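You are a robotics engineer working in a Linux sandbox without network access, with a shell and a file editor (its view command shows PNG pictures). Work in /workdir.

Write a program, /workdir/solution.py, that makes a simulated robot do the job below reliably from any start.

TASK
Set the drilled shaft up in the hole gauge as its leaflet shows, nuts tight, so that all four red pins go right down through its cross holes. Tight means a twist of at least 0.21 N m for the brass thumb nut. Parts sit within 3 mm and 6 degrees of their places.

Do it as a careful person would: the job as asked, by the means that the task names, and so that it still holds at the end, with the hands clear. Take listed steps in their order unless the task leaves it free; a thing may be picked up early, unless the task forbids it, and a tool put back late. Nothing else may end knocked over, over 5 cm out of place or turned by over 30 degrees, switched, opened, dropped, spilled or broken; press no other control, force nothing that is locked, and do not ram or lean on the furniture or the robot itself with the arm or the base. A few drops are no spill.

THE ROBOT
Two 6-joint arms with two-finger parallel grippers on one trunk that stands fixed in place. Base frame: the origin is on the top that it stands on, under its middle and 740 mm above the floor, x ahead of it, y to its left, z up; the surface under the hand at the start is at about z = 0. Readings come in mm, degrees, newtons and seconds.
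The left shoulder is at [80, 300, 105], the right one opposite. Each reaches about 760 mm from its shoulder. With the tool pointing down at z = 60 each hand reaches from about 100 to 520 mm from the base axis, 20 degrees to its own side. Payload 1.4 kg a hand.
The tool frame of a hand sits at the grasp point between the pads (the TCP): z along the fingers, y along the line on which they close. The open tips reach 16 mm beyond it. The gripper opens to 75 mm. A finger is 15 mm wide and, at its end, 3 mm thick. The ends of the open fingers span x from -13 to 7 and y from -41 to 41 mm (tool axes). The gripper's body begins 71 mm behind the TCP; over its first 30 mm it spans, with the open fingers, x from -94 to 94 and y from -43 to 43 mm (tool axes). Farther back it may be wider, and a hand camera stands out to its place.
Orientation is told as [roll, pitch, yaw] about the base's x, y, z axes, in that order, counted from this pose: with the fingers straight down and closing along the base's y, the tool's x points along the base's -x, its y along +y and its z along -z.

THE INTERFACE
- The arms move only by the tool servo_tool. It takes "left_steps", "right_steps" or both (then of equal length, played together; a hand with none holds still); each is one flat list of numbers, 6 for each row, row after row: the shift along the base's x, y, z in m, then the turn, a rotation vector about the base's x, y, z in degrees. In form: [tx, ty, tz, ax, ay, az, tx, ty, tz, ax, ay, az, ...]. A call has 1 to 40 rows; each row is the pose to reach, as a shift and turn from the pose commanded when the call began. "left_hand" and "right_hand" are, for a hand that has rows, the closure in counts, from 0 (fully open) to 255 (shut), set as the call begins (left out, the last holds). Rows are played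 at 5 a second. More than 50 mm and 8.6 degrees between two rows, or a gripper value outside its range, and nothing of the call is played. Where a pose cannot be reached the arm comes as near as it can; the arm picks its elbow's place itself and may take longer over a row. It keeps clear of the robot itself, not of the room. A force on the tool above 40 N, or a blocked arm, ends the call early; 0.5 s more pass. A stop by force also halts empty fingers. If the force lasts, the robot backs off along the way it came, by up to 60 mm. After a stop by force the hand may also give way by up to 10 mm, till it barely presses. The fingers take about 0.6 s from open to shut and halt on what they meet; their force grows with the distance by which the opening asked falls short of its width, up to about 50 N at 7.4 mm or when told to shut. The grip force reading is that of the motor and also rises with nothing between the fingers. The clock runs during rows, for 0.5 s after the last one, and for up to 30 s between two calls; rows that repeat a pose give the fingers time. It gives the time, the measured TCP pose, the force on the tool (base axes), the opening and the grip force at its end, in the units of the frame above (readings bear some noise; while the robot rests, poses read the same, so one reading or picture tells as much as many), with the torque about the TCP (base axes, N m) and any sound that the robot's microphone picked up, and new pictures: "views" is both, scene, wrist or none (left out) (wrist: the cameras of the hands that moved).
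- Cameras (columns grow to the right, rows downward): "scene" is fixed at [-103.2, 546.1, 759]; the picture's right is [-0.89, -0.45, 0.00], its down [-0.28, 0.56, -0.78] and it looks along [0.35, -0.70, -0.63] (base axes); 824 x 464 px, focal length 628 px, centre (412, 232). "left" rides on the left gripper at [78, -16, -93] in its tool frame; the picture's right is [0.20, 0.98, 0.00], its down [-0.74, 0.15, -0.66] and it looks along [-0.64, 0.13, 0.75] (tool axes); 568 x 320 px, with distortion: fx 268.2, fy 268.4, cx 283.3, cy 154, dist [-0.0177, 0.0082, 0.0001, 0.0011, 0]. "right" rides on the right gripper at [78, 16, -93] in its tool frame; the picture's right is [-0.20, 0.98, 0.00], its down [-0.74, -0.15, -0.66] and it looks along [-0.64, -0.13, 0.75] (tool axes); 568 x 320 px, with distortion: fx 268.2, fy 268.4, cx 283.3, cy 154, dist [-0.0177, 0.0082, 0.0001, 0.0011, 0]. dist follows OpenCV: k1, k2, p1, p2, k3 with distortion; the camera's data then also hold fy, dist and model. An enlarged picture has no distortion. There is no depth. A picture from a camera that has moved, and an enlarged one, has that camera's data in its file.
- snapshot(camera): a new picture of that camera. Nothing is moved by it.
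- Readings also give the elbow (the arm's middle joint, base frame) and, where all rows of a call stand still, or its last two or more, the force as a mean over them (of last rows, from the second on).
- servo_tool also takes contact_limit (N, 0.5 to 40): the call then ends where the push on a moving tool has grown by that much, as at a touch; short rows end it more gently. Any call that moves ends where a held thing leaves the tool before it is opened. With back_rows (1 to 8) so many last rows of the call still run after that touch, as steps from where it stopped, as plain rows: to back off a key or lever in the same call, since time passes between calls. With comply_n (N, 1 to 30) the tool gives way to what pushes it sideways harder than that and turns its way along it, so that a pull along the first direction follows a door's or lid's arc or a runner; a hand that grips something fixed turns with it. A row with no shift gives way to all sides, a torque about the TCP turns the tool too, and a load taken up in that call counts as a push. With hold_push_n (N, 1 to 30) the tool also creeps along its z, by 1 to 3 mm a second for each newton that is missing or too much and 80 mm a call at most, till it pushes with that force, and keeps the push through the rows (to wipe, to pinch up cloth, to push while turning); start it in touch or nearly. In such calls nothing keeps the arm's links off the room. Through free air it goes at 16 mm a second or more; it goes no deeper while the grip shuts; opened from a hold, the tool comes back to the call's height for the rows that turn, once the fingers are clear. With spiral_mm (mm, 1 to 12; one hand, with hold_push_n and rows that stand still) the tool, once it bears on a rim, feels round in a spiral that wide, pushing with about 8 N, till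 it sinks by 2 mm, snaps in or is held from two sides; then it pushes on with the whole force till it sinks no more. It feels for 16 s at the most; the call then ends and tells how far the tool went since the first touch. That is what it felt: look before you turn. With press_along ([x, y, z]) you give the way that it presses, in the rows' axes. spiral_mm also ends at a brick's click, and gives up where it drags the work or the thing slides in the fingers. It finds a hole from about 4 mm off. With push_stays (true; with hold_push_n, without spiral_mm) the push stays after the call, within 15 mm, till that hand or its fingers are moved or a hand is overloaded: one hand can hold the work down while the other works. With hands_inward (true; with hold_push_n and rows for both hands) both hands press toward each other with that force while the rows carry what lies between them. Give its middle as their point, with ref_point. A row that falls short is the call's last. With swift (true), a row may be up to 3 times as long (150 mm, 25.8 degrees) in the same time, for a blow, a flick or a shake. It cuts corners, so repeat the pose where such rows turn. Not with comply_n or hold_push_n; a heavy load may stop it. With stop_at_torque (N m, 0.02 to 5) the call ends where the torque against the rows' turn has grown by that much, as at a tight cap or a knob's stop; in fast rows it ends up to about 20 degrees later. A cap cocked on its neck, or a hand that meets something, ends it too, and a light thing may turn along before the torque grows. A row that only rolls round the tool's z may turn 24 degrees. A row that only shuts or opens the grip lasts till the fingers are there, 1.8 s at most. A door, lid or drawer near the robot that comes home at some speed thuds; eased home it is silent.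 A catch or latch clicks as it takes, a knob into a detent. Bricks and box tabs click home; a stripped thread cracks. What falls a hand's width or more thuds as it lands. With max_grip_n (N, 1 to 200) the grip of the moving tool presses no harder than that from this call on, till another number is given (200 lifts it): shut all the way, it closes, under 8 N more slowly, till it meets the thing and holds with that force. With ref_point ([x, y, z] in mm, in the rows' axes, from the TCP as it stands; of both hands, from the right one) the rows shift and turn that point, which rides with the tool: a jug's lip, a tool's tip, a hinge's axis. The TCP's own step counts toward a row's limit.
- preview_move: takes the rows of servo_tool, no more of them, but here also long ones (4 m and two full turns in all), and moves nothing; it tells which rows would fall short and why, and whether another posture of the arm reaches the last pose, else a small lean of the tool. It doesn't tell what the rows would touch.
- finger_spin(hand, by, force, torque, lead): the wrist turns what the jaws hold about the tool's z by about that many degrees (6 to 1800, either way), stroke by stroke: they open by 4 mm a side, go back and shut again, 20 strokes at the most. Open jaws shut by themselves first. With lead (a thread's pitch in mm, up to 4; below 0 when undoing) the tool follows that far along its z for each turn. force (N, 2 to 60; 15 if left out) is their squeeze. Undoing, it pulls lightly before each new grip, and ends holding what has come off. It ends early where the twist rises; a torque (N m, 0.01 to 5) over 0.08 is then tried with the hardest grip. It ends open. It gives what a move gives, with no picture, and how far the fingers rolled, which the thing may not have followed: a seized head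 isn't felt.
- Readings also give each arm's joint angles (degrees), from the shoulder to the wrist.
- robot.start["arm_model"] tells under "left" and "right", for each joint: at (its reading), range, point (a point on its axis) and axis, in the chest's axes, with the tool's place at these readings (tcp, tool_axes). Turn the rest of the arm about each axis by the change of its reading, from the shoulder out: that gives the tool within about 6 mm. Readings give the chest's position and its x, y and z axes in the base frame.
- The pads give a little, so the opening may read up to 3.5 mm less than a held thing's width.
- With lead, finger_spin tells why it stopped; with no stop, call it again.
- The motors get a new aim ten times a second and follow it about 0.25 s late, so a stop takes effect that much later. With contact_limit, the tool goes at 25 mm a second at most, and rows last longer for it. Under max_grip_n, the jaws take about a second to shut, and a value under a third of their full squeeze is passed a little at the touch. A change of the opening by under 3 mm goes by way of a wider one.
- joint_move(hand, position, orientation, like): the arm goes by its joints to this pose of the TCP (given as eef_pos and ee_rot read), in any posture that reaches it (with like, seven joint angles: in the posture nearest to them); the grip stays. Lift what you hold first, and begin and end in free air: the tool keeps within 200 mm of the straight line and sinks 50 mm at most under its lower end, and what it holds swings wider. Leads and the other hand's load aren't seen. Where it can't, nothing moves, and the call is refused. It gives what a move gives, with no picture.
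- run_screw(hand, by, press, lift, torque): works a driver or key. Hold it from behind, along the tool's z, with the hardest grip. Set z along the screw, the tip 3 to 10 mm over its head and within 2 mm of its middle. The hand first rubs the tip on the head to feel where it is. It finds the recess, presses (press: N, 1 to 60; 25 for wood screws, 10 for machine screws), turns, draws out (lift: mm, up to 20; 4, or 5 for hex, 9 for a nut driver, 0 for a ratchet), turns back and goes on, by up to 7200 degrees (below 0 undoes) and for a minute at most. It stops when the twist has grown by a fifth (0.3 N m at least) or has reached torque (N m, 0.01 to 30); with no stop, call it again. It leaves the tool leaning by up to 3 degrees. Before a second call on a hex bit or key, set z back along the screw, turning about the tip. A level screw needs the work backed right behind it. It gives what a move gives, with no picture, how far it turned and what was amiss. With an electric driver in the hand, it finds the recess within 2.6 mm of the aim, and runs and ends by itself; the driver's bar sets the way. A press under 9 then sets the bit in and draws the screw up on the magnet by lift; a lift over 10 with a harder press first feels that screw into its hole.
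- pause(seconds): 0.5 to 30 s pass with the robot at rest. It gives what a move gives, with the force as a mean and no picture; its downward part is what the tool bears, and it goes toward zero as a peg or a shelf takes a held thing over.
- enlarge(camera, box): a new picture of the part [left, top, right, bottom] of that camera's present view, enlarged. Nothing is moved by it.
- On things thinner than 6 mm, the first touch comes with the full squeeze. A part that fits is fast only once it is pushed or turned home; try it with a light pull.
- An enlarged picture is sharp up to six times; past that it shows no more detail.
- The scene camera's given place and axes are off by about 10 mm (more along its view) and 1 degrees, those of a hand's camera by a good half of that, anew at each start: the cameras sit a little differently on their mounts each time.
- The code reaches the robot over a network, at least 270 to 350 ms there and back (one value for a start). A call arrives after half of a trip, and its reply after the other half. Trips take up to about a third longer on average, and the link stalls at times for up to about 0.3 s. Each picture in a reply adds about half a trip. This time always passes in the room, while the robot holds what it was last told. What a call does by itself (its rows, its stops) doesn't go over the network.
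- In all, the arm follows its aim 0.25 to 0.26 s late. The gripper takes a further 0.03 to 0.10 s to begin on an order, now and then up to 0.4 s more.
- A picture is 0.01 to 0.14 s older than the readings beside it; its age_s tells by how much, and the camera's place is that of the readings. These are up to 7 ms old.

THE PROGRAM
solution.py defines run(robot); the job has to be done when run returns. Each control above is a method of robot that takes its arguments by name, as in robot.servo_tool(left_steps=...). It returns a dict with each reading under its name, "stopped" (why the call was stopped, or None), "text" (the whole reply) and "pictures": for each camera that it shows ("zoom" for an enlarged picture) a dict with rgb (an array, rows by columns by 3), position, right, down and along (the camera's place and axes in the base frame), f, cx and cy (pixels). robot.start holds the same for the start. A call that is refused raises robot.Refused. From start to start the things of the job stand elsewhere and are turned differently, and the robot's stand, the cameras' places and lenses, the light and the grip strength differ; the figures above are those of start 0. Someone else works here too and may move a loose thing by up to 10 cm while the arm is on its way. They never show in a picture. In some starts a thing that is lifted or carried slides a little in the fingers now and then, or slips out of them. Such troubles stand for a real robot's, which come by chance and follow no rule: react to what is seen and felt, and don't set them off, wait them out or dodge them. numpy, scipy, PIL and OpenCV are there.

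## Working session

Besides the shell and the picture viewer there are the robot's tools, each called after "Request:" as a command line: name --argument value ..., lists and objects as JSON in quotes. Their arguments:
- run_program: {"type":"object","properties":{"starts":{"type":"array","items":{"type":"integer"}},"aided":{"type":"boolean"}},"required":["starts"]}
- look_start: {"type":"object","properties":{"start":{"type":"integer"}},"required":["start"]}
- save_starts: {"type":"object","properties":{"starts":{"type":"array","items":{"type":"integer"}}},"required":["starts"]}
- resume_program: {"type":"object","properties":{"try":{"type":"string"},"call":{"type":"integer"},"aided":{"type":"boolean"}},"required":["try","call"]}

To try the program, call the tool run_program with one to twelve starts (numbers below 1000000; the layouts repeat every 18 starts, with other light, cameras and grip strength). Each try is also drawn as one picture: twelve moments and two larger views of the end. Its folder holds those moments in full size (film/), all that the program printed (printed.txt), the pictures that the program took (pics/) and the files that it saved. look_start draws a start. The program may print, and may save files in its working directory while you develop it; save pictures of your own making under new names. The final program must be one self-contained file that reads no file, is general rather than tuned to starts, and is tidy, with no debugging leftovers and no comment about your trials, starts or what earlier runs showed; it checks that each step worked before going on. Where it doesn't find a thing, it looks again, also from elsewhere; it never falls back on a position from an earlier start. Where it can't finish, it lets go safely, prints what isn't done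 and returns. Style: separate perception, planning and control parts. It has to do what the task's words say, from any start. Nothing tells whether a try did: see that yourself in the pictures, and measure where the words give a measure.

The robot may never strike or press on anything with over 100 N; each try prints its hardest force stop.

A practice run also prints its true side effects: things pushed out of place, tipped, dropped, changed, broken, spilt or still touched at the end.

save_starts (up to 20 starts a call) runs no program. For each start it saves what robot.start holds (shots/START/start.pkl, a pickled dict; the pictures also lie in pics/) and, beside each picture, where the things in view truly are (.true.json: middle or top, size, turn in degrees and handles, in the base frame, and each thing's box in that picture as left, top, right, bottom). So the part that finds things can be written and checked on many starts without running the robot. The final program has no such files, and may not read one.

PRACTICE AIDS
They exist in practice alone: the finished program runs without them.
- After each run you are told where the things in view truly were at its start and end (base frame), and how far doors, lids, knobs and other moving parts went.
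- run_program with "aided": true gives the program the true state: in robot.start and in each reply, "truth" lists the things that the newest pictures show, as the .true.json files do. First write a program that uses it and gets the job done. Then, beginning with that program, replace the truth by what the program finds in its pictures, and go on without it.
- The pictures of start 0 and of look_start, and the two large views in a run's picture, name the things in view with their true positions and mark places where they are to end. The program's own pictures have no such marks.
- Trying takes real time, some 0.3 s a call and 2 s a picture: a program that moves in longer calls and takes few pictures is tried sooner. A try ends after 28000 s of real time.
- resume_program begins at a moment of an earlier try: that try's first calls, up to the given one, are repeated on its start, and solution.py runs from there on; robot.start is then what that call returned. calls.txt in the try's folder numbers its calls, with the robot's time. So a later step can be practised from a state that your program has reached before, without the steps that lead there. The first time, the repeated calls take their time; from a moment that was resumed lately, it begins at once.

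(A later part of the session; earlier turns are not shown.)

```bash
cd /workdir/dev/src; cat 25_hand.py 30_parts.py
```

```text
# ======================================================================================
# Perception: the robot's own hands and arms
# ======================================================================================

OPEN = 75.0
MOUNTS = {"right": small_move([77.9, 15.75, -93.5, -29.44, -36.2, 96.93]),
          "left": small_move([77.7, -16.25, -94.7, -34.25, -27.9, 74.75])}
# Sections of a finger: place along the tool's z, far end along its x, thickness.
FINGER = np.array([(14.0, -8.0, 3.0), (-13.4, -32.0, 7.7), (-50.8, -72.0, 23.3), (-64.0, -85.0, 23.3)])
FINGER_FRONT = 6.3
FINGER_TIP = np.array([(FINGER_FRONT, 0, 16), (0, 0, 16), (-9.8, 0, 12)])


def finger_shape(opening):
    """The edges of the fingers that the hand's camera sees, and the solids that block its view."""
    shape = Shape(pitch=1.5)
    for sign in (1, -1):
        def corner(x, y, z):
            return np.array([x, sign * (y + opening / 2), z])
        tip, tip_out, heel = corner(6.2, -0.5, 13.4), corner(6.2, 3.0, 13.4), corner(-8.1, -0.3, 10.9)
        kink, shoulder, root = corner(6.3, 7.7, -13.4), corner(6.3, 23.3, -50.8), corner(6.3, 23.3, -63.0)
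        inward, outward = -sign * Y, sign * Y + 0.3 * Z
        shape.edge(tip_out, kink, X, outward)
        shape.edge(kink + 0.05 * (shoulder - kink), shoulder + 0.05 * (kink - shoulder), X, outward)
        shape.edge(shoulder - 2 * Z, root + 2 * Z, X, sign * Y)
        shape.edge(tip, tip_out, X, Z, 2)
        shape.edge(tip - 6 * Z + 0.35 * sign * Y, corner(6.5, 3.1, -50.6), X, inward, 0.4)
        shape.edge(tip, heel, inward, Z)
        shape.edge(heel, corner(-46.5, 1.9, -32.3), inward, 0.7 * Z - X)
        if sign > 0:
            shape.edge(root - 2 * Y, root - 16 * Y, X, -Z)
    return shape


def finger_cover(opening):
    cover = Shape()
    for sign in (1, -1):
        for sections in zip(FINGER, FINGER[1:]):
            cover.solid([(x, sign * (opening / 2 + y), z) for z, back, thickness in sections
                         for x in (back, FINGER_FRONT) for y in ((14 - z) / 30 - 0.4, thickness)])
    cover.solid(list(itertools.product((-94, 9), (-48, 48), (-100, -62))))
    return cover


@functools.lru_cache(maxsize=None)
def hand_spheres(opening):
    """Spheres (middle, radius) that wrap the hand, in the tool's frame."""
    rows = []
    for z in (16, 12, 7, 1, -6, -13, -21, -30, -40, -51, -62):
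        back, thickness = (np.interp(-z, -FINGER[:, 0], FINGER[:, k]) for k in (1, 2))
        if z == 16:
            back = 0
        places = np.linspace(back, FINGER_FRONT, 2 + int((FINGER_FRONT - back) / (6 + (16 - z) / 8)))
        for x, y, sign in itertools.product(places, (0, thickness), (1, -1)):
            rows.append((x, sign * (opening / 2 + y), z, 0.05 * (16 - z)))
    rows += [(x, y, -86, 22) for x in (-76, -44, -12) for y in (-28, 0, 28)]
    rows += [(-44, 0, -115, 42), (15, 0, -108, 16), (45, 0, -102, 16), (80, -12, -96, 24), (80, 12, -96, 24)]
    return np.array(rows, float)


class ArmModel:
    """Where a hand and its camera truly are, and the motor angles that take them to a place."""

    # Joint offsets, sag of four joints per N m, move of the arm's foot, move of the camera.
    USUAL = np.r_[0, 0, -1, 0, 0, 0, 0.04, 0.25, 0.1, 0.3, 0, 0, 0, 0, -1, 0, np.zeros(6)]
    SPREAD = np.r_[[2] * 6, 0.04, 0.15, 0.15, 0.3, 12, 12, 6, 1, 1, 1, [0.6] * 3, [0.2] * 3]

    def __init__(self, side):
        self.side = side
        self.foot = np.array([60.0, -300.0 * SIDE[side], 0.0])
        other = self.foot * (1, -1, 1)
        # Lines (end, end, distance) off which the robot keeps this hand: both arms' feet, the parked arm, trunk and mast.
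        self.bounds = [(foot + (0, -73, 37), foot + (0, 73, 37), 42) for foot in (self.foot, other)]
        self.bounds += [(self.foot, self.foot + 105 * Z, 38), (other + (10, 0, 70), other + (10, 0, 370), 58),
                        (0 * Z, 110 * Z, 50), (np.array([-21, 0, 117]), np.array([-168, 0, 563]), 24)]
        self.seen_mount = MOUNTS[side]
        self.setbacks = []      # tool poses at which a step has failed
        self._set(self.USUAL)

    def _set(self, errors):
        self.offsets, self.sag = errors[:6], errors[6:10]
        self.stand = pose(self.foot) @ small_move(errors[10:16]) @ pose(-self.foot)
        self.stand_back = inverse(self.stand)
        self.mount = self.seen_mount @ small_move(errors[16:])

    def _bend(self, joints):
        _, shoulder, elbow, wrist, lean, _ = np.radians(joints)
        pitch = shoulder + elbow + wrist
        at_wrist = 1.7 * np.sin(pitch)
        at_elbow = at_wrist + 5.3 * np.sin(shoulder + elbow - 0.24)
        loads = (at_elbow + 8.8 * np.sin(shoulder), at_elbow, at_wrist, -0.6 * np.cos(lean) * np.cos(pitch))
        bend = self.offsets.copy()
        bend[1:5] += self.sag * loads
        return bend

    def tool(self, joints):
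        return self.stand @ tool_pose(self.side, joints + self._bend(joints))

    def camera(self, joints):
        return self.tool(joints) @ self.mount

    def joints(self, tool, margin=-np.inf):
        """Motor angles for a tool pose; None unless all are at least margin inside their ranges."""
        true = solve_joints(self.side, self.stand_back @ tool)
        if true is None:
            return None
        joints = true - self._bend(true - self._bend(true - self.offsets))
        return joints if joint_margin(joints) >= margin else None

    def gaps(self, joints, carried, obstacles, table=0.0):
        """Gaps around the wrist and the spheres that it carries: first to the robot itself, then to each obstacle."""
        _, _, wrist, roll, tool = (self.stand @ frame for frame in arm_frames(self.side, joints + self._bend(joints)))
        spheres = np.vstack([np.c_[carry(tool, carried[:, :3]), carried[:, 3]],
                             np.r_[wrist[:3, 3], 45], np.r_[roll[:3, 3], 48]])
        shoulder, elbow, _, _, read = arm_frames(self.side, joints)
        points = carry(read @ inverse(tool), spheres[:, :3])
        own = min((line_distances(points, a, b) - spheres[:, 3]).min() - bound
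                  for a, b, bound in self.bounds + [(shoulder[:3, 3], elbow[:3, 3], 47)])
        return np.r_[own, obstacles.gaps(spheres, table)]

    def room(self, joints, carried, obstacles, table=0.0):
        return float(self.gaps(joints, carried, obstacles, table).min())

    def find_mount(self, picture):
        """Places the camera on the hand by the open fingers in its picture; gives the fit's score."""
        shape, usual = finger_shape(OPEN), MOUNTS[self.side]
        doubt = spread((3.5, 4.0, 6.5), 0.5, usual)
        fits = [fit_shape(shape, inverse(usual), doubt, [picture], (), (6, 3, 1.5), inverse(usual @ pose(shift)))
                for shift in itertools.product((-5, 5), (-8, 0, 8), (-6, 6))]
        best = fit_shape(shape, inverse(usual), doubt, [picture], (), (2, 1, 0.6),
                         max(fits, key=lambda fit: fit.support).pose)
        self.mount = self.seen_mount = inverse(best.pose)
        return best.score

    def calibrate(self, landmark, sightings, movable):
        """Fits the arm's errors to sightings (motor angles, pose before the camera) of a landmark.

        Gives the landmark's pose, which may slide on the table if movable, and the misfit.
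        """
        def moved(scaled):
            x, y, yaw = scaled[-3:] * (40, 40, 6) * movable
            return landmark @ pose((x, y, 0), rot_z(yaw))

        def misses(scaled):
            self._set(self.USUAL + scaled[:-3] * self.SPREAD)
            place = moved(scaled)
            moves = [as_move(inverse(self.camera(joints) @ seen) @ place) for joints, seen in sightings]
            return np.r_[(np.array(moves) / (0.7, 0.7, 0.7, 0.25, 0.25, 0.25)).ravel(), scaled]

        scaled = np.zeros(len(self.USUAL) + 3)
        for loss in ("linear", "soft_l1"):
            scaled = least_squares(misses, scaled, loss=loss, f_scale=2, ftol=1e-3, max_nfev=15).x
        return moved(scaled), float(np.median(np.abs(misses(scaled)[:6 * len(sightings)])))


# ======================================================================================
# The parts of the gauge: how they look, lie and may be gripped, and where they belong
# ======================================================================================

PLATE = 18.0                    # height of the base's top
BAR_LEVEL = PLATE + 35          # height of the posts
STUDS, DOWELS, PIN_HOLES = (101.1, -101.1), (61.2, -61.2), (13, -13, 39, -39)
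ALONG_X = pose(rotation=np.array([Y, Z, X]).T)

# A way of lying: the footprint (half sizes, at a level) that a tint then fills, the poses that share it, and
# whether it comes only from a fall, or from being kept in a holder.
Lie = namedtuple("Lie", "tint level footprint poses fallen kept", defaults=[False, False])
# A place in the gauge: how far above it the part first touches, and the points that must meet.
Seat = namedtuple("Seat", "name kind pose entry feelers")


class Grip:
    """The tool's pose in the part's frame, the width between the fingers and a penalty."""

    def __init__(self, tool, width, cost):
        self.tool, self.width, self.cost = tool, width, cost


class Kind:
    """A kind of thing.

    twins are the turns after which it is the same as before; found is the least share of its edges that a
    picture must bear out; makeshifts are (pose, penalty) in which it may be left in a seat if no hand gets it home.
    """

    def __init__(self, name, count, shape, boxes, lies, twins=(), grips=(), spheres=(), found=0.72, makeshifts=()):
        self.name, self.count, self.shape, self.boxes, self.lies = name, count, shape, boxes, lies
        self.twins, self.found, self.makeshifts = [pose(rotation=twin) for twin in twins], found, list(makeshifts)
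        self.grips, self.spheres = grips, np.array(spheres, float)
        self.middle = (shape.corners.min(0) + shape.corners.max(0)) / 2
        self.size = float(np.linalg.norm(shape.corners - self.middle, axis=1).max())
        self.heart = carry(inverse(lies[0].poses[0]), lies[0].level * Z)


def grip_at(bite, closing, tilt, width, place, cost=0.0):
    """A grip from above, tilted about its closing axis, with the point bite at place in the tool."""
    ahead = turn(np.multiply(closing, tilt)) @ -Z
    rotation = np.array([np.cross(closing, ahead), closing, ahead]).T
    return Grip(pose(bite - rotation @ place, rotation), width, cost)


def low_grip(bite, tilt, lean, width, height, less=0.0):
    """A grip of a point at a height over the table, as deep as the fingertips of a leaning hand may go, or less."""
    down = rot_y(-lean) @ Z
    side = (3 * down[0] - 1) * X
    depth = ((FINGER_TIP - side) @ down).max() - height + 0.6
    return grip_at(bite, Y, tilt, width, side + (depth + less) / down[2] * Z, 6 * less)


def lying(middle, rotation, height, span):
    """Poses with the point middle at a height, turned about the upright through a span of angles."""
    return [pose(height * Z, rot_z(yaw) @ rotation) @ pose(-middle) for yaw in range(0, span, 30)]


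def make_base():
    shape = Shape(teal, 2.5)
    shape.block((-125, -44.85, 2.4), (125, 44.85, PLATE), 0.5)
    boxes = [((-125, -45, 0), (125, 45, PLATE), 0)]
    for x in STUDS:
        top = BAR_LEVEL + 24.2
        shape.lathe(pose((x, 0, 0)), [(0, PLATE), (10, PLATE), (10, BAR_LEVEL - 1.6), (8.4, BAR_LEVEL),
                                      (4, BAR_LEVEL), (4, top - 1), (3, top), (0, top)])
        boxes += [((x - 10, -10, 0), (x + 10, 10, BAR_LEVEL), 10), ((x - 4, -4, 0), (x + 4, 4, top), 4)]
    for x, y in itertools.product(DOWELS, (13, -13)):
        shape.lathe(pose((x, y, PLATE)), [(0, 0), (2.95, 0), (2.95, 8), (2.35, 8.6), (0, 8.6)])
        boxes.append(((x - 3, y - 3, 0), (x + 3, y + 3, PLATE + 8.6), 3))
    return Kind("base", 1, shape, boxes, [Lie(teal, 12, (125, 45), [pose()])])


def make_holder():
    shape = Shape(None, 2.5)
    shape.block((-40, -40, 0), (40, 40, 35), 0.5)
    return Kind("pin holder", 1, shape, [((-41, -41, 0), (41, 41, 35), 0)], [Lie(wood, 22, (42, 42), [pose()])])


def make_vee():
    shape = Shape(None, 1.5)
    half = [(0, 0), (23, 0), (23, 30), (11, 30), (0, 19)]
    shape.prism(ALONG_X, half[1:] + [(-y, z) for y, z in half[3:0:-1]], -10, 10)
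    for sign in (1, -1):
        shape.solid([(x, sign * y, z) for x in (-10, 10) for y, z in half])
        shape.ring(pose(sign * 13 * Y), 4.3, 0, (0, -1), (-1, -1), 2)
    middle = 15 * Z
    lies = [Lie(slate, height, (27, 27), lying(middle, rotation, height, span), rotation[2, 2] < 1)
            for rotation, height, span in ((rot_x(0), 15, 180), (rot_y(90), 10, 360), (rot_x(90), 23, 360),
                                           (rot_x(180), 15, 180))]
    grips = [grip_at(middle, closing, tilt, width, (-2, 0, 8), cost)
             for closing, width, cost in ((Y, 46, 0), (X, 20, 3)) for tilt in range(-180, 180, 15)]
    grips += [low_grip(middle, 90 * sign + lean, lean, 46, 10, 1) for sign in (1, -1) for lean in (45, -45, 55, -55)]
    spheres = [(x, y, z, 5) for x in (-6, 6) for y in (-19, -6, 6, 19) for z in (5, 25)]
    return Kind("vee block", 2, shape, [((-10, -23, 0), (10, 23, 30), 0)], lies, (rot_z(0), rot_z(180)), grips, spheres)


def make_shaft():
    shape = Shape(lit, 2.5)
    half = [(5, 73.8), (4, 73.8), (4, 90), (0, 90)]
    shape.lathe(ALONG_X, [(r, -x) for r, x in half[::-1]] + half)
    angles = np.radians(np.arange(15, 360, 30.0))
    radial = np.c_[np.cos(angles), np.sin(angles), 0 * angles]
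    for x, sign in itertools.product(PIN_HOLES, (1, -1)):
        rim = 1.6 * radial + np.sqrt(25 - (1.6 * radial[:, 1:2]) ** 2) * sign * Z
        outward = unit(rim * (0, 1, 1))
        shape.add(rim + x * X, unit(np.cross(outward, radial)), outward, -outward - 0.1 * radial, 2, True)
    lies = [Lie(unwooden, 21, (68, 4.5), [pose((x, 0, 21)) for x in range(-21, 22, 7)], kept=True),
            Lie(gleam, 5, (90, 4.5), [pose(5 * Z, rot_x(roll)) for roll in range(0, 180, 30)], True)]
    grips = [grip_at(0 * Z, Y, tilt, 10, (-2, 0, depth), cost) for tilt in (0, 15, -15) for depth, cost in ((6, 0), (11, 8))]
    grips = [Grip(pose(rotation=rot_x(roll)) @ grip.tool, 10, grip.cost) for grip in grips for roll in range(-90, 90, 10)]
    twins = [rot_z(yaw) @ rot_x(roll) for yaw in (0, 180) for roll in (0, 180)]
    return Kind("shaft", 1, shape, [((-90, -5, -5), (90, 5, 5), 0)], lies, twins, grips,
                [(x, 0, 0, 5) for x in np.linspace(-86, 86, 19)], 0.56,
                [(pose(rotation=rot_x(sign * roll)), 150 + 2 * roll) for roll in (20, 40, 60) for sign in (1, -1)])


def make_bar():
    shape = Shape(yellow, 2.5)
    shape.prism(pose(), [(-116, -14), (116, -14), (116, 14), (-116, 14)], 0, 12)
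    shape.solid(list(itertools.product((-116, 116), (-14, 14), (0, 10.3))))
    for x, radius in [(x, 1.78) for x in PIN_HOLES] + [(x, 4.28) for x in STUDS]:
        shape.ring(pose(x * X), radius + 1.4, 12, (0, 1), (-1, 1))
        shape.ring(pose(x * X), radius, 10.6, (-1, 1), (-1, 0))
    grips = [grip_at(6 * Z, Y, tilt, 28, (-1, 0, 10)) for tilt in (0, 10, -10, 20, -20)]
    return Kind("bar", 1, shape, [((-116, -14, 0), (116, 14, 12), 0)], [Lie(yellow, 9, (116, 14), [pose()])],
                (rot_z(0), rot_z(180)), grips, [(x, y, 6, 6) for x in np.linspace(-111, 111, 21) for y in (-9, 9)])


def make_nut():
    shape = Shape(None, 1.5, 0.8)
    shape.lathe(pose(), [(0, 7), (14.85, 7), (14.85, 16), (0, 16)])
    shape.lathe(pose(), [(0, 0), (8, 0), (8, 7), (0, 7)], 0.5)
    shape.ring(pose(), 4.9, 16, (0, 1), (-1, 1))
    shape.ring(pose(), 4.9, 0, (0, -1), (-1, -1))
    middle = 11.5 * Z
    lies = [Lie(brass, 13, (14, 14), [pose()]),
            Lie(brass, 14, (12, 12), lying(middle, rot_x(90), 14.8, 360), True),
            Lie(brass, 14, (13, 13), lying(middle, rot_x(46.7), 13.8, 360), True),
            Lie(brass, 8, (14, 14), lying(middle, rot_x(180), 4.5, 1), True)]
    grips = [grip_at(middle, Y, tilt, 29.5, (0, 0, 7.5)) for tilt in sorted(range(-135, 136, 15), key=abs)]
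    grips += [low_grip(middle, 180 + tilt, tilt, 29.5, 4.5) for tilt in range(-60, 61, 15)]
    spheres = [(9 * np.cos(a), 9 * np.sin(a), 11, 6) for a in np.arange(8) * np.pi / 4] + [(0, 0, 7, 7)]
    return Kind("thumb nut", 2, shape, [((-15, -15, 0), (15, 15, 16), 15)], lies,
                [rot_z(yaw) for yaw in range(0, 360, 15)], grips, spheres)


def make_pin():
    shape = Shape(red, 1.2)
    shape.lathe(pose(), [(0, 0), (6, 0), (7, 1), (7, 19), (6, 20), (0, 20)], tinted=True)
    shape.lathe(pose(), [(0, -30), (0.4, -30), (1.4, -25.6), (1.4, 0), (0, 0)], 0.5)
    lies = [Lie(red, 45, (8, 8), [pose(35 * Z)], kept=True), Lie(red, 7, (8, 8), lying(10 * Z, rot_y(90), 7, 360))]
    grips = [grip_at(10 * Z, Y, tilt, 14, (-1, 0, 9)) for tilt in (0, -15, 15, -30, 30)]
    grips += [low_grip(11 * Z, sign * tilt, sign * (tilt - 90), 14, 7, less) for sign in (1, -1)
              for tilt in (55, 62, 70, 80, 90, 105, 120) for less in ((0, 2.5) if 70 < tilt < 120 else (0,))]
    spheres = [(0, 0, z, 7) for z in (5, 15)] + [(0, 0, z, 2) for z in (-7, -14, -21, -28)]
    return Kind("pin", 4, shape, [((-7, -7, 0), (7, 7, 20), 7), ((-1.5, -1.5, -30), (1.5, 1.5, 0), 1.5)], lies,
                [rot_z(yaw) for yaw in range(0, 360, 15)], grips, spheres,
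                makeshifts=[(pose(short * Z), 3 * short) for short in (4, 8)])


BASE, HOLDER, VEE, SHAFT, BAR, NUT, PIN = (
    make() for make in (make_base, make_holder, make_vee, make_shaft, make_bar, make_nut, make_pin))
LOOSE_KINDS = (HOLDER, BAR, SHAFT, VEE, NUT, PIN)
SHAFT_REST = ((-72, -20, -21), (72, 20, -12), 0), ((-72, -20, -21), (-50, 20, 2), 0), ((50, -20, -21), (72, 20, 2), 0)
STEPS = [[Seat("vee block %d" % (i + 1), VEE, pose((x, 0, PLATE)), 8.6, (13 * Y, -13 * Y)) for i, x in enumerate(DOWELS)],
         [Seat("shaft", SHAFT, pose((0, 0, PLATE + 26.07)), 12, [(x, 0, z) for x in DOWELS for z in (-7, 7)])],
         [Seat("bar", BAR, pose(BAR_LEVEL * Z), 24.2, [x * X for x in STUDS])],
         [Seat("thumb nut %d" % (i + 1), NUT, pose((x, 0, BAR_LEVEL + 12)), 12.2, (0 * Z, 16 * Z))
          for i, x in enumerate(STUDS)],
         [Seat("pin %d" % (i + 1), PIN, pose((x, 0, BAR_LEVEL + 12)), 30, (-30 * Z, -10 * Z))
          for i, x in enumerate(PIN_HOLES)]]
SEATS = [seat for step in STEPS for seat in step]


def misfit(seat, place):
    """How far a part, at a pose in the gauge's frame, is beside its seat and how far above it."""
    misses = min((carry(place, seat.feelers) - carry(seat.pose @ twin, seat.feelers) for twin in seat.kind.twins),
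                 key=lambda misses: misses.std(0).sum())
    return float(np.linalg.norm(misses[:, :2], axis=1).max()), float(misses[:, 2].max())
```

```bash
cd /workdir/dev/src; cat 40_bench.py
```

```text
# ======================================================================================
# Perception: finding things and keeping track of them
# ======================================================================================

CELL = 2.5          # of the maps on which footprints are sought
ROUND = 30          # footprints shorter than this are taken as discs


class View:
    """What a hand's camera shows from one posture: its whole picture and enlarged parts."""

    def __init__(self, picture, model, joints, opening, enlarge):
        self.pictures, self.model, self.joints, self.enlarge = [picture], model, joints, enlarge
        self.fingers, self._free = finger_cover(opening), None

    @property
    def camera(self):
        return self.model.camera(self.joints)

    def zoom(self, points, border):
        """Adds an enlarged picture of points in the room, with a border around them, unless there is one."""
        whole, points = self.pictures[0], carry(inverse(self.camera), points)
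        pixels, border = whole.project(points), border * whole.focal[0] / max(points[:, 2].mean(), 50)
        low, high = (np.clip(corner, 0, whole.size) for corner in (pixels.min(0) - border, pixels.max(0) + border))
        share = max(((high - low) / whole.size).max(), 0.17)
        if share < 0.75 and not any(p.focal[0] * share > 0.7 * whole.focal[0] and p.contains(p.project(points), 8).all()
                                    for p in self.pictures):
            size = (share * whole.size).astype(int)
            corner = np.clip((low + high - size) / 2, 1, whole.size - size - 1).astype(int)
            self.pictures.append(self.enlarge(np.r_[corner, corner + size].tolist()))

    def shows(self, points):
        """The pixels of points in the room, and whether the hand leaves them in sight."""
        whole = self.pictures[0]
        if self._free is None:
            columns, rows = np.meshgrid(*(np.arange(2, size, 4) for size in whole.size))
            ends = carry(self.model.mount, 300 * whole.rays(np.c_[columns.ravel(), rows.ravel()]))
            self._free = ~self.fingers.hides(self.model.mount[:3, 3], ends, 1.5).reshape(rows.shape)
        points = carry(inverse(self.camera), points)
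        pixels = whole.project(points)
        cells = np.clip(pixels / 4, 0, np.array(self._free.shape[::-1]) - 1).astype(int)
        return pixels, whole.contains(pixels, 2) & (points[..., 2] > 30) & self._free[cells[..., 1], cells[..., 0]]

    def fit(self, shape, guess, covariance, covers=(), reaches=(4, 2, 1, 0.5), begins=()):
        """As fit_shape, with all poses in the room, from the best of some begins; covers lists (shape, pose)."""
        camera = self.camera
        back = inverse(camera)
        covers = [(self.fingers, inverse(self.model.mount), 1.0)] + [(c, back @ place, -0.4) for c, place in covers]
        guess, prior = back @ guess, np.linalg.inv(covariance)

        def merit(fit):
            move = as_move(inverse(guess) @ fit.pose)
            return fit.merit * (1 - 0.008 * move @ prior @ move)

        rough = [fit_shape(shape, guess, covariance, self.pictures, covers, reaches[:2], back @ begin) for begin in begins]
        begin = max(rough, key=merit).pose if rough else None
        fit = fit_shape(shape, guess, covariance, self.pictures, covers, reaches[bool(rough):], begin)
        fit.pose = camera @ fit.pose
        return fit


def scatter(place, covariance, count):
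    """A pose, and others spread around it as its covariance suggests."""
    moves = np.random.default_rng(0).normal(0, 1.2, (count // 2, 6)) @ np.linalg.cholesky(covariance).T
    return [place] + [place @ small_move(sign * move) for move in moves for sign in (1, -1)]


def rolls(place):
    """A shaft's pose, turned about its axis through all that looks different."""
    return [place @ pose(rotation=rot_x(roll)) for roll in range(-90, 90, 10)]


def refine_shaft(view, fit, covers):
    """Improves a shaft's fit by trying it farther along its axis and turned about it, as its outline hides both."""
    for stage in ("along", "about", "along"):
        if 0.35 < fit.score < 0.9:
            begins = rolls(fit.pose) if stage == "about" else [fit.pose @ pose(x * X) for x in np.arange(-52, 53, 4.33)]
            covariance = spread((60 if stage == "along" else 3, 1.5, 1.5), (60 if stage == "about" else 8, 1, 1))
            other = view.fit(SHAFT.shape, fit.pose, covariance, covers, (3, 1.5, 0.8, 0.5), begins)
            if other.score > fit.score + 0.03 and other.seen > 0.7 * fit.seen:
                fit = other
    return fit


def level_spread(place, shift, height, tilt, yaw):
    """Covariance of a thing's pose from its deviations along and about the room's axes."""
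    return spread((shift, shift, height), (tilt, tilt, yaw), pose(rotation=place[:3, :3].T))


def level_grid(low, high, step, level):
    x, y = np.mgrid[low[0]:high[0]:step, low[1]:high[1]:step]
    return np.dstack([x, y, np.full(x.shape, float(level))])


def footprint_masks(footprint, yaw):
    """The inside of a footprint, and a band around it."""
    length, width = footprint
    reach = int((np.hypot(length, width) + 18) / CELL)
    x, y = np.tensordot(rot_z(-yaw)[:2, :2], CELL * np.mgrid[-reach:reach + 1, -reach:reach + 1], 1)
    gap = np.hypot(x, y) - length if length < ROUND else np.maximum(np.abs(x) - length, np.abs(y) - width)
    masks = ramp(-gap, 0, width / 2), (gap > 2) & (gap < 9 + min(width, 20) / 3)
    return [(mask / mask.sum()).astype(np.float32) for mask in masks]


def footprints(view, lie, area, most):
    """Where in an area (low and high corner) a lie's tint fills its footprint: (merit, frame), best first."""
    (length, width), (low, high) = lie.footprint, np.asarray(area, float)
    grid = level_grid(low - length, high + length, CELL, lie.level)
    pixels, shown = view.shows(grid)
    grid = grid[..., :2]
    if not shown.any():
        return []
    tint = lie.tint(cv2.blur(view.pictures[0].rgb, (3, 3))).astype(np.float32)
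    tint = cv2.remap(tint, pixels.astype(np.float32), None, cv2.INTER_LINEAR)
    maps = np.dstack([tint * shown, shown]).astype(np.float32)
    yaws = [0] if length < ROUND else np.arange(0, 90 if length == width else 180, np.clip(40 * width / length, 3, 10))
    merits = []
    for yaw in yaws:
        inside, around = (cv2.filter2D(maps, -1, mask, borderType=cv2.BORDER_CONSTANT)
                          for mask in footprint_masks(lie.footprint, yaw))
        merits.append((inside[..., 0] / (inside[..., 1] + 0.05) - around[..., 0] / (around[..., 1] + 0.05))
                      * ramp(inside[..., 1], 0.15, 0.7))
    merit = np.max(merits, axis=0) * np.all((grid >= low) & (grid <= high), axis=2)
    found = []
    while len(found) < most and merit.max() > 0.25:
        cell = np.unravel_index(merit.argmax(), merit.shape)
        frame = pose((*grid[cell], 0), rot_z(yaws[int(np.argmax([m[cell] for m in merits]))]))
        found.append((float(merit[cell]), frame))
        x, y = np.moveaxis((grid - grid[cell]) @ frame[:2, :2], -1, 0)
        merit[(np.abs(x) < length + 5) & (np.abs(y) < width + 5)] = 0
    return found


class Thing:
    """A thing with its pose, the height at which its middle rests and the distance it was measured from."""

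    def __init__(self, kind, place):
        self.kind, self.pose, self.distance = kind, place, np.inf
        self.level = self.middle[2]

    @property
    def middle(self):
        return carry(self.pose, self.kind.middle)

    @property
    def corners(self):
        return carry(self.pose, self.kind.shape.corners)

    @property
    def boxes(self):
        return [upright_box(*box, self.pose) for box in self.kind.boxes]


def find_base(view, area):
    """The best fit of the gauge's base in a view, or None."""
    fits = []
    for _, frame in footprints(view, BASE.lies[0], area, 2):
        covariance = level_spread(frame, 15, 15, 5, 5)
        fits.append(view.fit(BASE.shape, frame, covariance, (), (20, 10, 5, 2.5, 1.5)))
        if fits[-1].score < 0.8:
            begins = scatter(frame, level_spread(frame, 15, 15, 2, 2), 24)
            fits.append(view.fit(BASE.shape, frame, covariance, (), (16, 8, 4, 2.5, 1.5), begins))
    return max((fit for fit in fits if fit.score > 0.65 and fit.seen > 0.5), key=lambda fit: fit.merit, default=None)


def sight_base(view, frame):
    """The fit of the base in a view, where it is known to be about at frame; or None."""
    fit = view.fit(BASE.shape, frame, spread(8, 3), (), (12, 6, 3, 1.5, 1))
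    if fit.score < 0.75:
        fit = find_base(view, (frame[:2, 3] - 70, frame[:2, 3] + 70))
        if fit and fit.pose[:3, 0] @ frame[:3, 0] < 0:
            fit.pose = fit.pose @ pose(rotation=rot_z(180))
    return fit if fit and fit.score > 0.68 and fit.seen > 0.4 else None


class Bench:
    """What is known of the gauge, of the parts that sit in it and of those that lie around."""

    def __init__(self, frame):
        self.frame = frame
        self.gauge, self.loose, self.seated, self.held = BASE.shape, [], {}, None
        self.rest, self.hints, self.looks = [], [], []
        self.strayed, self.upset = set(), set()     # kinds that have been lost, and that may have toppled
        x, y = frame[:2, 3]
        self.area = np.array([(50, y - 430), (x + 180, y + 290)])
        self.outskirts = self.area + [(-60, -140), (20, 140)]
        self.cells = level_grid(*self.outskirts, 20, 10)
        self.unseen = np.all((self.cells[..., :2] >= self.area[0]) & (self.cells[..., :2] <= self.area[1]), axis=-1) * 1.0

    @property
    def things(self):
        return [Thing(BASE, self.frame)] + self.loose + list(self.seated.values())

    def missing(self, kind):
        return kind.count - sum(thing.kind is kind for thing in self.things + [self.held] if thing)

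    @property
    def incomplete(self):
        return any(self.missing(kind) for kind in LOOSE_KINDS)

    def in_gauge(self, thing):
        return inverse(self.frame) @ thing.pose

    def spares(self, kind):
        return [thing for thing in self.loose if thing.kind is kind]

    def mark(self, seat, filled):
        """Notes whether a seat is filled; what sits in it helps to fix the gauge in pictures."""
        self.seated.pop(seat.name, None)
        if filled:
            self.seated[seat.name] = Thing(seat.kind, self.frame @ seat.pose)
        self.gauge = Shape()
        self.gauge.join(BASE.shape, pose())
        for other in SEATS:
            if other.name in self.seated:
                self.gauge.join(other.kind.shape, other.pose)

    def covers(self, view, target, size, without=None):
        """The known things that may stand between the camera and a ball around a point."""
        eye = view.camera[:3, 3]
        return [(thing.kind.shape, thing.pose) for thing in self.things
                if thing is not without and line_distances(thing.middle, eye, target) < thing.kind.size + size]

    def measure(self, view, thing, guess, covariance, reaches, begins=()):
        covers = self.covers(view, thing.middle, thing.kind.size, thing)
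        return view.fit(thing.kind.shape, guess, covariance, covers, reaches, begins)

    def confirm(self, view, thing):
        """Measures a loose thing anew; gives whether it is there, or None if the view cannot tell."""
        distance = norm(thing.middle - view.camera[:3, 3])
        if distance > 400 or not view.shows(thing.middle)[1]:
            return None
        guess = shifted(thing.pose, (thing.level - thing.middle[2]) * Z)
        covariance = level_spread(guess, 4, 1.5, 2, 3 if thing.kind.size > 50 else 8)
        if thing.kind is SHAFT:
            covariance[3, 3] = 12 ** 2
        begins = scatter(guess, covariance, 0 if distance > 250 else 40 if thing.kind is SHAFT else 10)
        fit = self.measure(view, thing, guess, covariance, (4, 2, 1.2, 0.7), begins)
        if thing.kind is SHAFT and distance < 250:
            fit = refine_shaft(view, fit, self.covers(view, thing.middle, SHAFT.size, thing))
        trace('confirm', thing.kind, view, fit, distance, guess)  #DEV
        if thing.kind in (VEE, NUT) and distance < 250 and fit.score < 0.85 and self.reconsider(view, thing, fit.score):
            return True
        if fit.seen > 0.3 and fit.score > thing.kind.found - 0.1:
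            if distance < thing.distance + 20:
                thing.pose, thing.distance = fit.pose, distance
            return True
        return False if fit.seen > 0.6 and fit.score < 0.55 * thing.kind.found and distance < 290 else None

    def reconsider(self, view, thing, score):
        """Tries all ways in which a thing may lie where it is; gives whether one beats a score and is taken over."""
        if thing.kind not in self.upset:
            return False
        frame = pose((*carry(thing.pose, thing.kind.heart)[:2], thing.level - thing.middle[2] + thing.corners[:, 2].min()))
        fit, other = max((self.identify(view, thing.kind, lie, frame, thing) for lie in thing.kind.lies),
                         key=lambda pair: pair[0].score)
        trace('cand', thing.kind, view, fit, -1, frame)  #DEV
        if fit.seen < 0.5 or fit.score < max(score + 0.07, 0.8):
            return False
        thing.pose, thing.level, thing.distance = other.pose, other.level, other.distance
        return True

    def sight_gauge(self, view, frame, seat=None):
        """The gauge's pose as a view shows it, where it is about at frame and a seat may be filled; or None."""
        covers = [(thing.kind.shape, thing.pose) for thing in self.loose + [self.held]
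                  if thing and norm(thing.middle - frame[:3, 3]) < 200]
        covers += [(seat.kind.shape, frame @ seat.pose)] if seat else []
        covariance = spread(2.5, 0.8)
        fit = view.fit(self.gauge, frame, covariance, covers, (4, 2, 1, 0.6))
        if fit.score < 0.72:
            fit = view.fit(self.gauge, frame, covariance, covers, (4, 2, 1, 0.6), scatter(frame, 2 * covariance, 12))
        trace('gauge', self.gauge, view, fit, as_move(inverse(frame) @ fit.pose), frame)  #DEV
        return fit.pose if fit.score > 0.45 else None

    def sight_seat(self, view, frame, seat):
        """The pose, in the gauge's frame, of a part that stands in or on a seat; None if none is seen."""
        guess = frame @ seat.pose
        covariance = level_spread(guess, 1.0, seat.entry, 1.0 if seat.kind is BAR else 2.5, 2)
        begins = [shifted(guess, height * Z) for height in np.arange(0, seat.entry + 2, 3)]
        if seat.kind is SHAFT:
            covariance = spread((1, 0.7, 2), (40, 1, 1))
            begins += rolls(guess)
        view.zoom(np.vstack([carry(begin, np.clip(seat.kind.shape.corners, -45, 45)) for begin in begins]), 6)
        fit = view.fit(seat.kind.shape, guess, covariance, [(self.gauge, frame)], (3, 1.5, 0.8, 0.5), begins)
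        trace('check', seat.kind, view, fit, np.array(misfit(seat, inverse(frame) @ fit.pose)), guess)  #DEV
        return inverse(frame) @ fit.pose if fit.score > seat.kind.found - 0.1 and fit.seen > 0.25 else None

    def sight_load(self, view, tool, load):
        """The pose in the hand of the held thing, which may have slid from where it was; or None."""
        kind, guess, pads = self.held.kind, tool @ load, inverse(load) @ pose(8 * Z)
        view.zoom(carry(guess, np.clip(kind.shape.corners, -45, 45)), 10)
        covariance = spread((1.5, 0.7, 1.5), (4 if kind is SHAFT else 1.5, 3, 1.5), pads)
        covers = self.covers(view, carry(guess, kind.middle), kind.size)
        fit = view.fit(kind.shape, guess, covariance, covers, (3, 1.5, 0.8, 0.5))
        if fit.score < 0.88:
            covariance = spread((5, 0.7, 5), (15 if kind is SHAFT else 1.5, 6 if kind.size > 50 else 15, 1.5), pads)
            slid = view.fit(kind.shape, guess, covariance, covers, (3, 1.5, 0.8, 0.5), scatter(guess, covariance, 40))
            if slid.score > max(fit.score + 0.06, 0.75) and slid.support > fit.support:
                fit = slid
        trace('load', kind, view, fit, as_move(inverse(tool) @ fit.pose @ inverse(load)), guess)  #DEV
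        return inverse(tool) @ fit.pose if fit.score > 0.5 else None

    def taken(self, point, kind):
        """Whether a point lies in or close to a known thing, other than what a kind is kept in."""
        boxes = [box for thing in self.things if (thing.kind, kind) != (HOLDER, PIN) for box in thing.boxes]
        return Obstacles(boxes + self.rest * (kind is not SHAFT)).clearance(np.r_[point, 0][None], -99) < 5

    def hidden(self, view, point):
        """Whether a known thing stands between the camera and a point."""
        return any(shape.hides(carry(inverse(place), view.camera[:3, 3]), carry(inverse(place), [point]), -0.5)[0]
                   for shape, place in self.covers(view, point, 0))

    def haunts(self, kind):
        """The lies in which a kind is sought, each with its area; what has fallen may lie on other things."""
        area = self.outskirts if kind in self.strayed else self.area
        if kind not in self.upset or kind is HOLDER:
            return [(lie, area) for lie in kind.lies if not lie.fallen]
        plate = Thing(BASE, self.frame).corners[:, :2]
        floors = [(0, area), (PLATE, plate)]
        floors += [(thing.corners[:, 2].max(), thing.corners[:, :2]) for thing in self.spares(HOLDER) + self.spares(BAR)]
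        floors += [(level, plate) for level, there in ((PLATE + 31, kind in (BAR, SHAFT)), (BAR_LEVEL + 12, "bar" in self.seated))
                   if there]
        return [(lie._replace(level=lie.level + top, poses=[shifted(place, top * Z) for place in lie.poses]),
                 (outline.min(0), outline.max(0))) for top, outline in floors for lie in kind.lies if not (top and lie.kept)]

    def identify(self, view, kind, lie, frame, without=None):
        """The best fit among the poses that share a footprint, and the thing in that pose."""
        things = [Thing(kind, frame @ place) for place in lie.poses]
        view.zoom(np.vstack([thing.corners for thing in things]), 5)
        covers = self.covers(view, things[0].middle, kind.size, without)
        spreads = [level_spread(thing.pose, 5, 1.5, 2, 3 if kind.size > 50 else 10) for thing in things]
        rough = [view.fit(kind.shape, thing.pose, covariance, covers, (6, 3, 1.5))
                 for thing, covariance in zip(things, spreads)]
        best = int(np.argmax([fit.merit for fit in rough]))
        thing, begins = things[best], scatter(rough[best].pose, spreads[best] / 3, 16 * (kind is SHAFT))
        fit = view.fit(kind.shape, thing.pose, spreads[best], covers, (2, 1.5, 1, 0.6), begins)
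        if kind is SHAFT:
            fit = refine_shaft(view, fit, covers)
        if kind in self.upset and 0.4 < fit.score < 0.85:
            covariance = level_spread(fit.pose, 5, 7, 6 if kind.size > 50 else 18, 3 if kind.size > 50 else 12)
            aslant = view.fit(kind.shape, fit.pose, covariance, covers, (5, 2.5, 1.2, 0.6), scatter(fit.pose, covariance, 30))
            if aslant.score > max(fit.score + 0.08, 0.8) and aslant.support > fit.support:
                fit, thing = aslant, Thing(kind, aslant.pose)
        thing.pose, thing.distance = fit.pose, norm(thing.middle - view.camera[:3, 3])
        return fit, thing

    def discover(self, view, kind):
        """Adds the things of a kind that a view shows well, and notes where it hints at others."""
        eye, found, sights = view.camera[:3, 3], [], []
        least = kind.found if len(self.looks) > 10 else max(kind.found, 0.72)
        for lie, area in self.haunts(kind):
            for merit, frame in footprints(view, lie, area, kind.count + 1):
                heart = frame[:3, 3] + lie.level * Z
                if self.taken(heart, kind) or (kind.size < 50 and self.hidden(view, heart)):
                    continue
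                outline = np.array([(1, 0), (-1, 0), (0, 1), (0, -1)]) * lie.footprint @ frame[:3, :2].T
                if norm(heart - eye) < 400 and merit > 0.35 and view.shows(heart + 0.8 * outline)[1].all():
                    fit, thing = self.identify(view, kind, lie, frame)
                    trace('cand', kind, view, fit, merit, frame)  #DEV
                    found.append((fit.score - 0.03 * lie.fallen, fit, thing))
                    merit *= fit.score
                self.hints.append((merit, kind, heart + 1.15 * outline))
        for _, fit, thing in sorted(found, key=lambda entry: -entry[0]):
            sight = unit(carry(fit.pose, kind.heart) - eye)
            if (fit.score > least and fit.seen > (0.45 if kind is PIN else 0.7) and self.missing(kind)
                    and all(norm(sight - other) * thing.distance > 9 for other in sights)):
                sights.append(sight)
                self.loose.append(thing)
                if kind is SHAFT and not self.rest and thing.level > 20:
                    level = pose((*thing.middle[:2], 21), rot_z(heading(fit.pose[:3, 0])))
                    self.rest = [upright_box(*box, level) for box in SHAFT_REST]

    def review(self, view):
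        """Checks the loose things in a view and looks in it for those that are missing."""
        for thing in list(self.loose):
            if self.confirm(view, thing) is False:
                self.lose(thing, thing.middle)
        for kind in LOOSE_KINDS:
            if self.missing(kind):
                self.discover(view, kind)
        shown = view.shows(self.cells)[1]
        self.unseen *= np.where(shown, 0.1 + 0.9 * ramp(np.linalg.norm(self.cells - view.camera[:3, 3], axis=-1), 300, 480), 1)

    def lose(self, thing, point, fallen=False):
        """Gives up what is known of a thing, which is likely to be near a point."""
        if fallen:
            self.upset.add(thing.kind)
        self.loose = [other for other in self.loose if other is not thing]
        self.strayed.add(thing.kind)
        self.unseen = 0.2 * self.unseen + np.exp(-(np.linalg.norm(self.cells[..., :2] - point[:2], axis=-1) / 110) ** 2)
        self.hints, self.looks = [], []

    def doubt(self, kind):
        """Makes the next search for a kind go over everything anew."""
        self.strayed.add(kind)
        self.upset.add(kind)
        self.unseen[:] = 1
        self.hints, self.looks = [], []
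```

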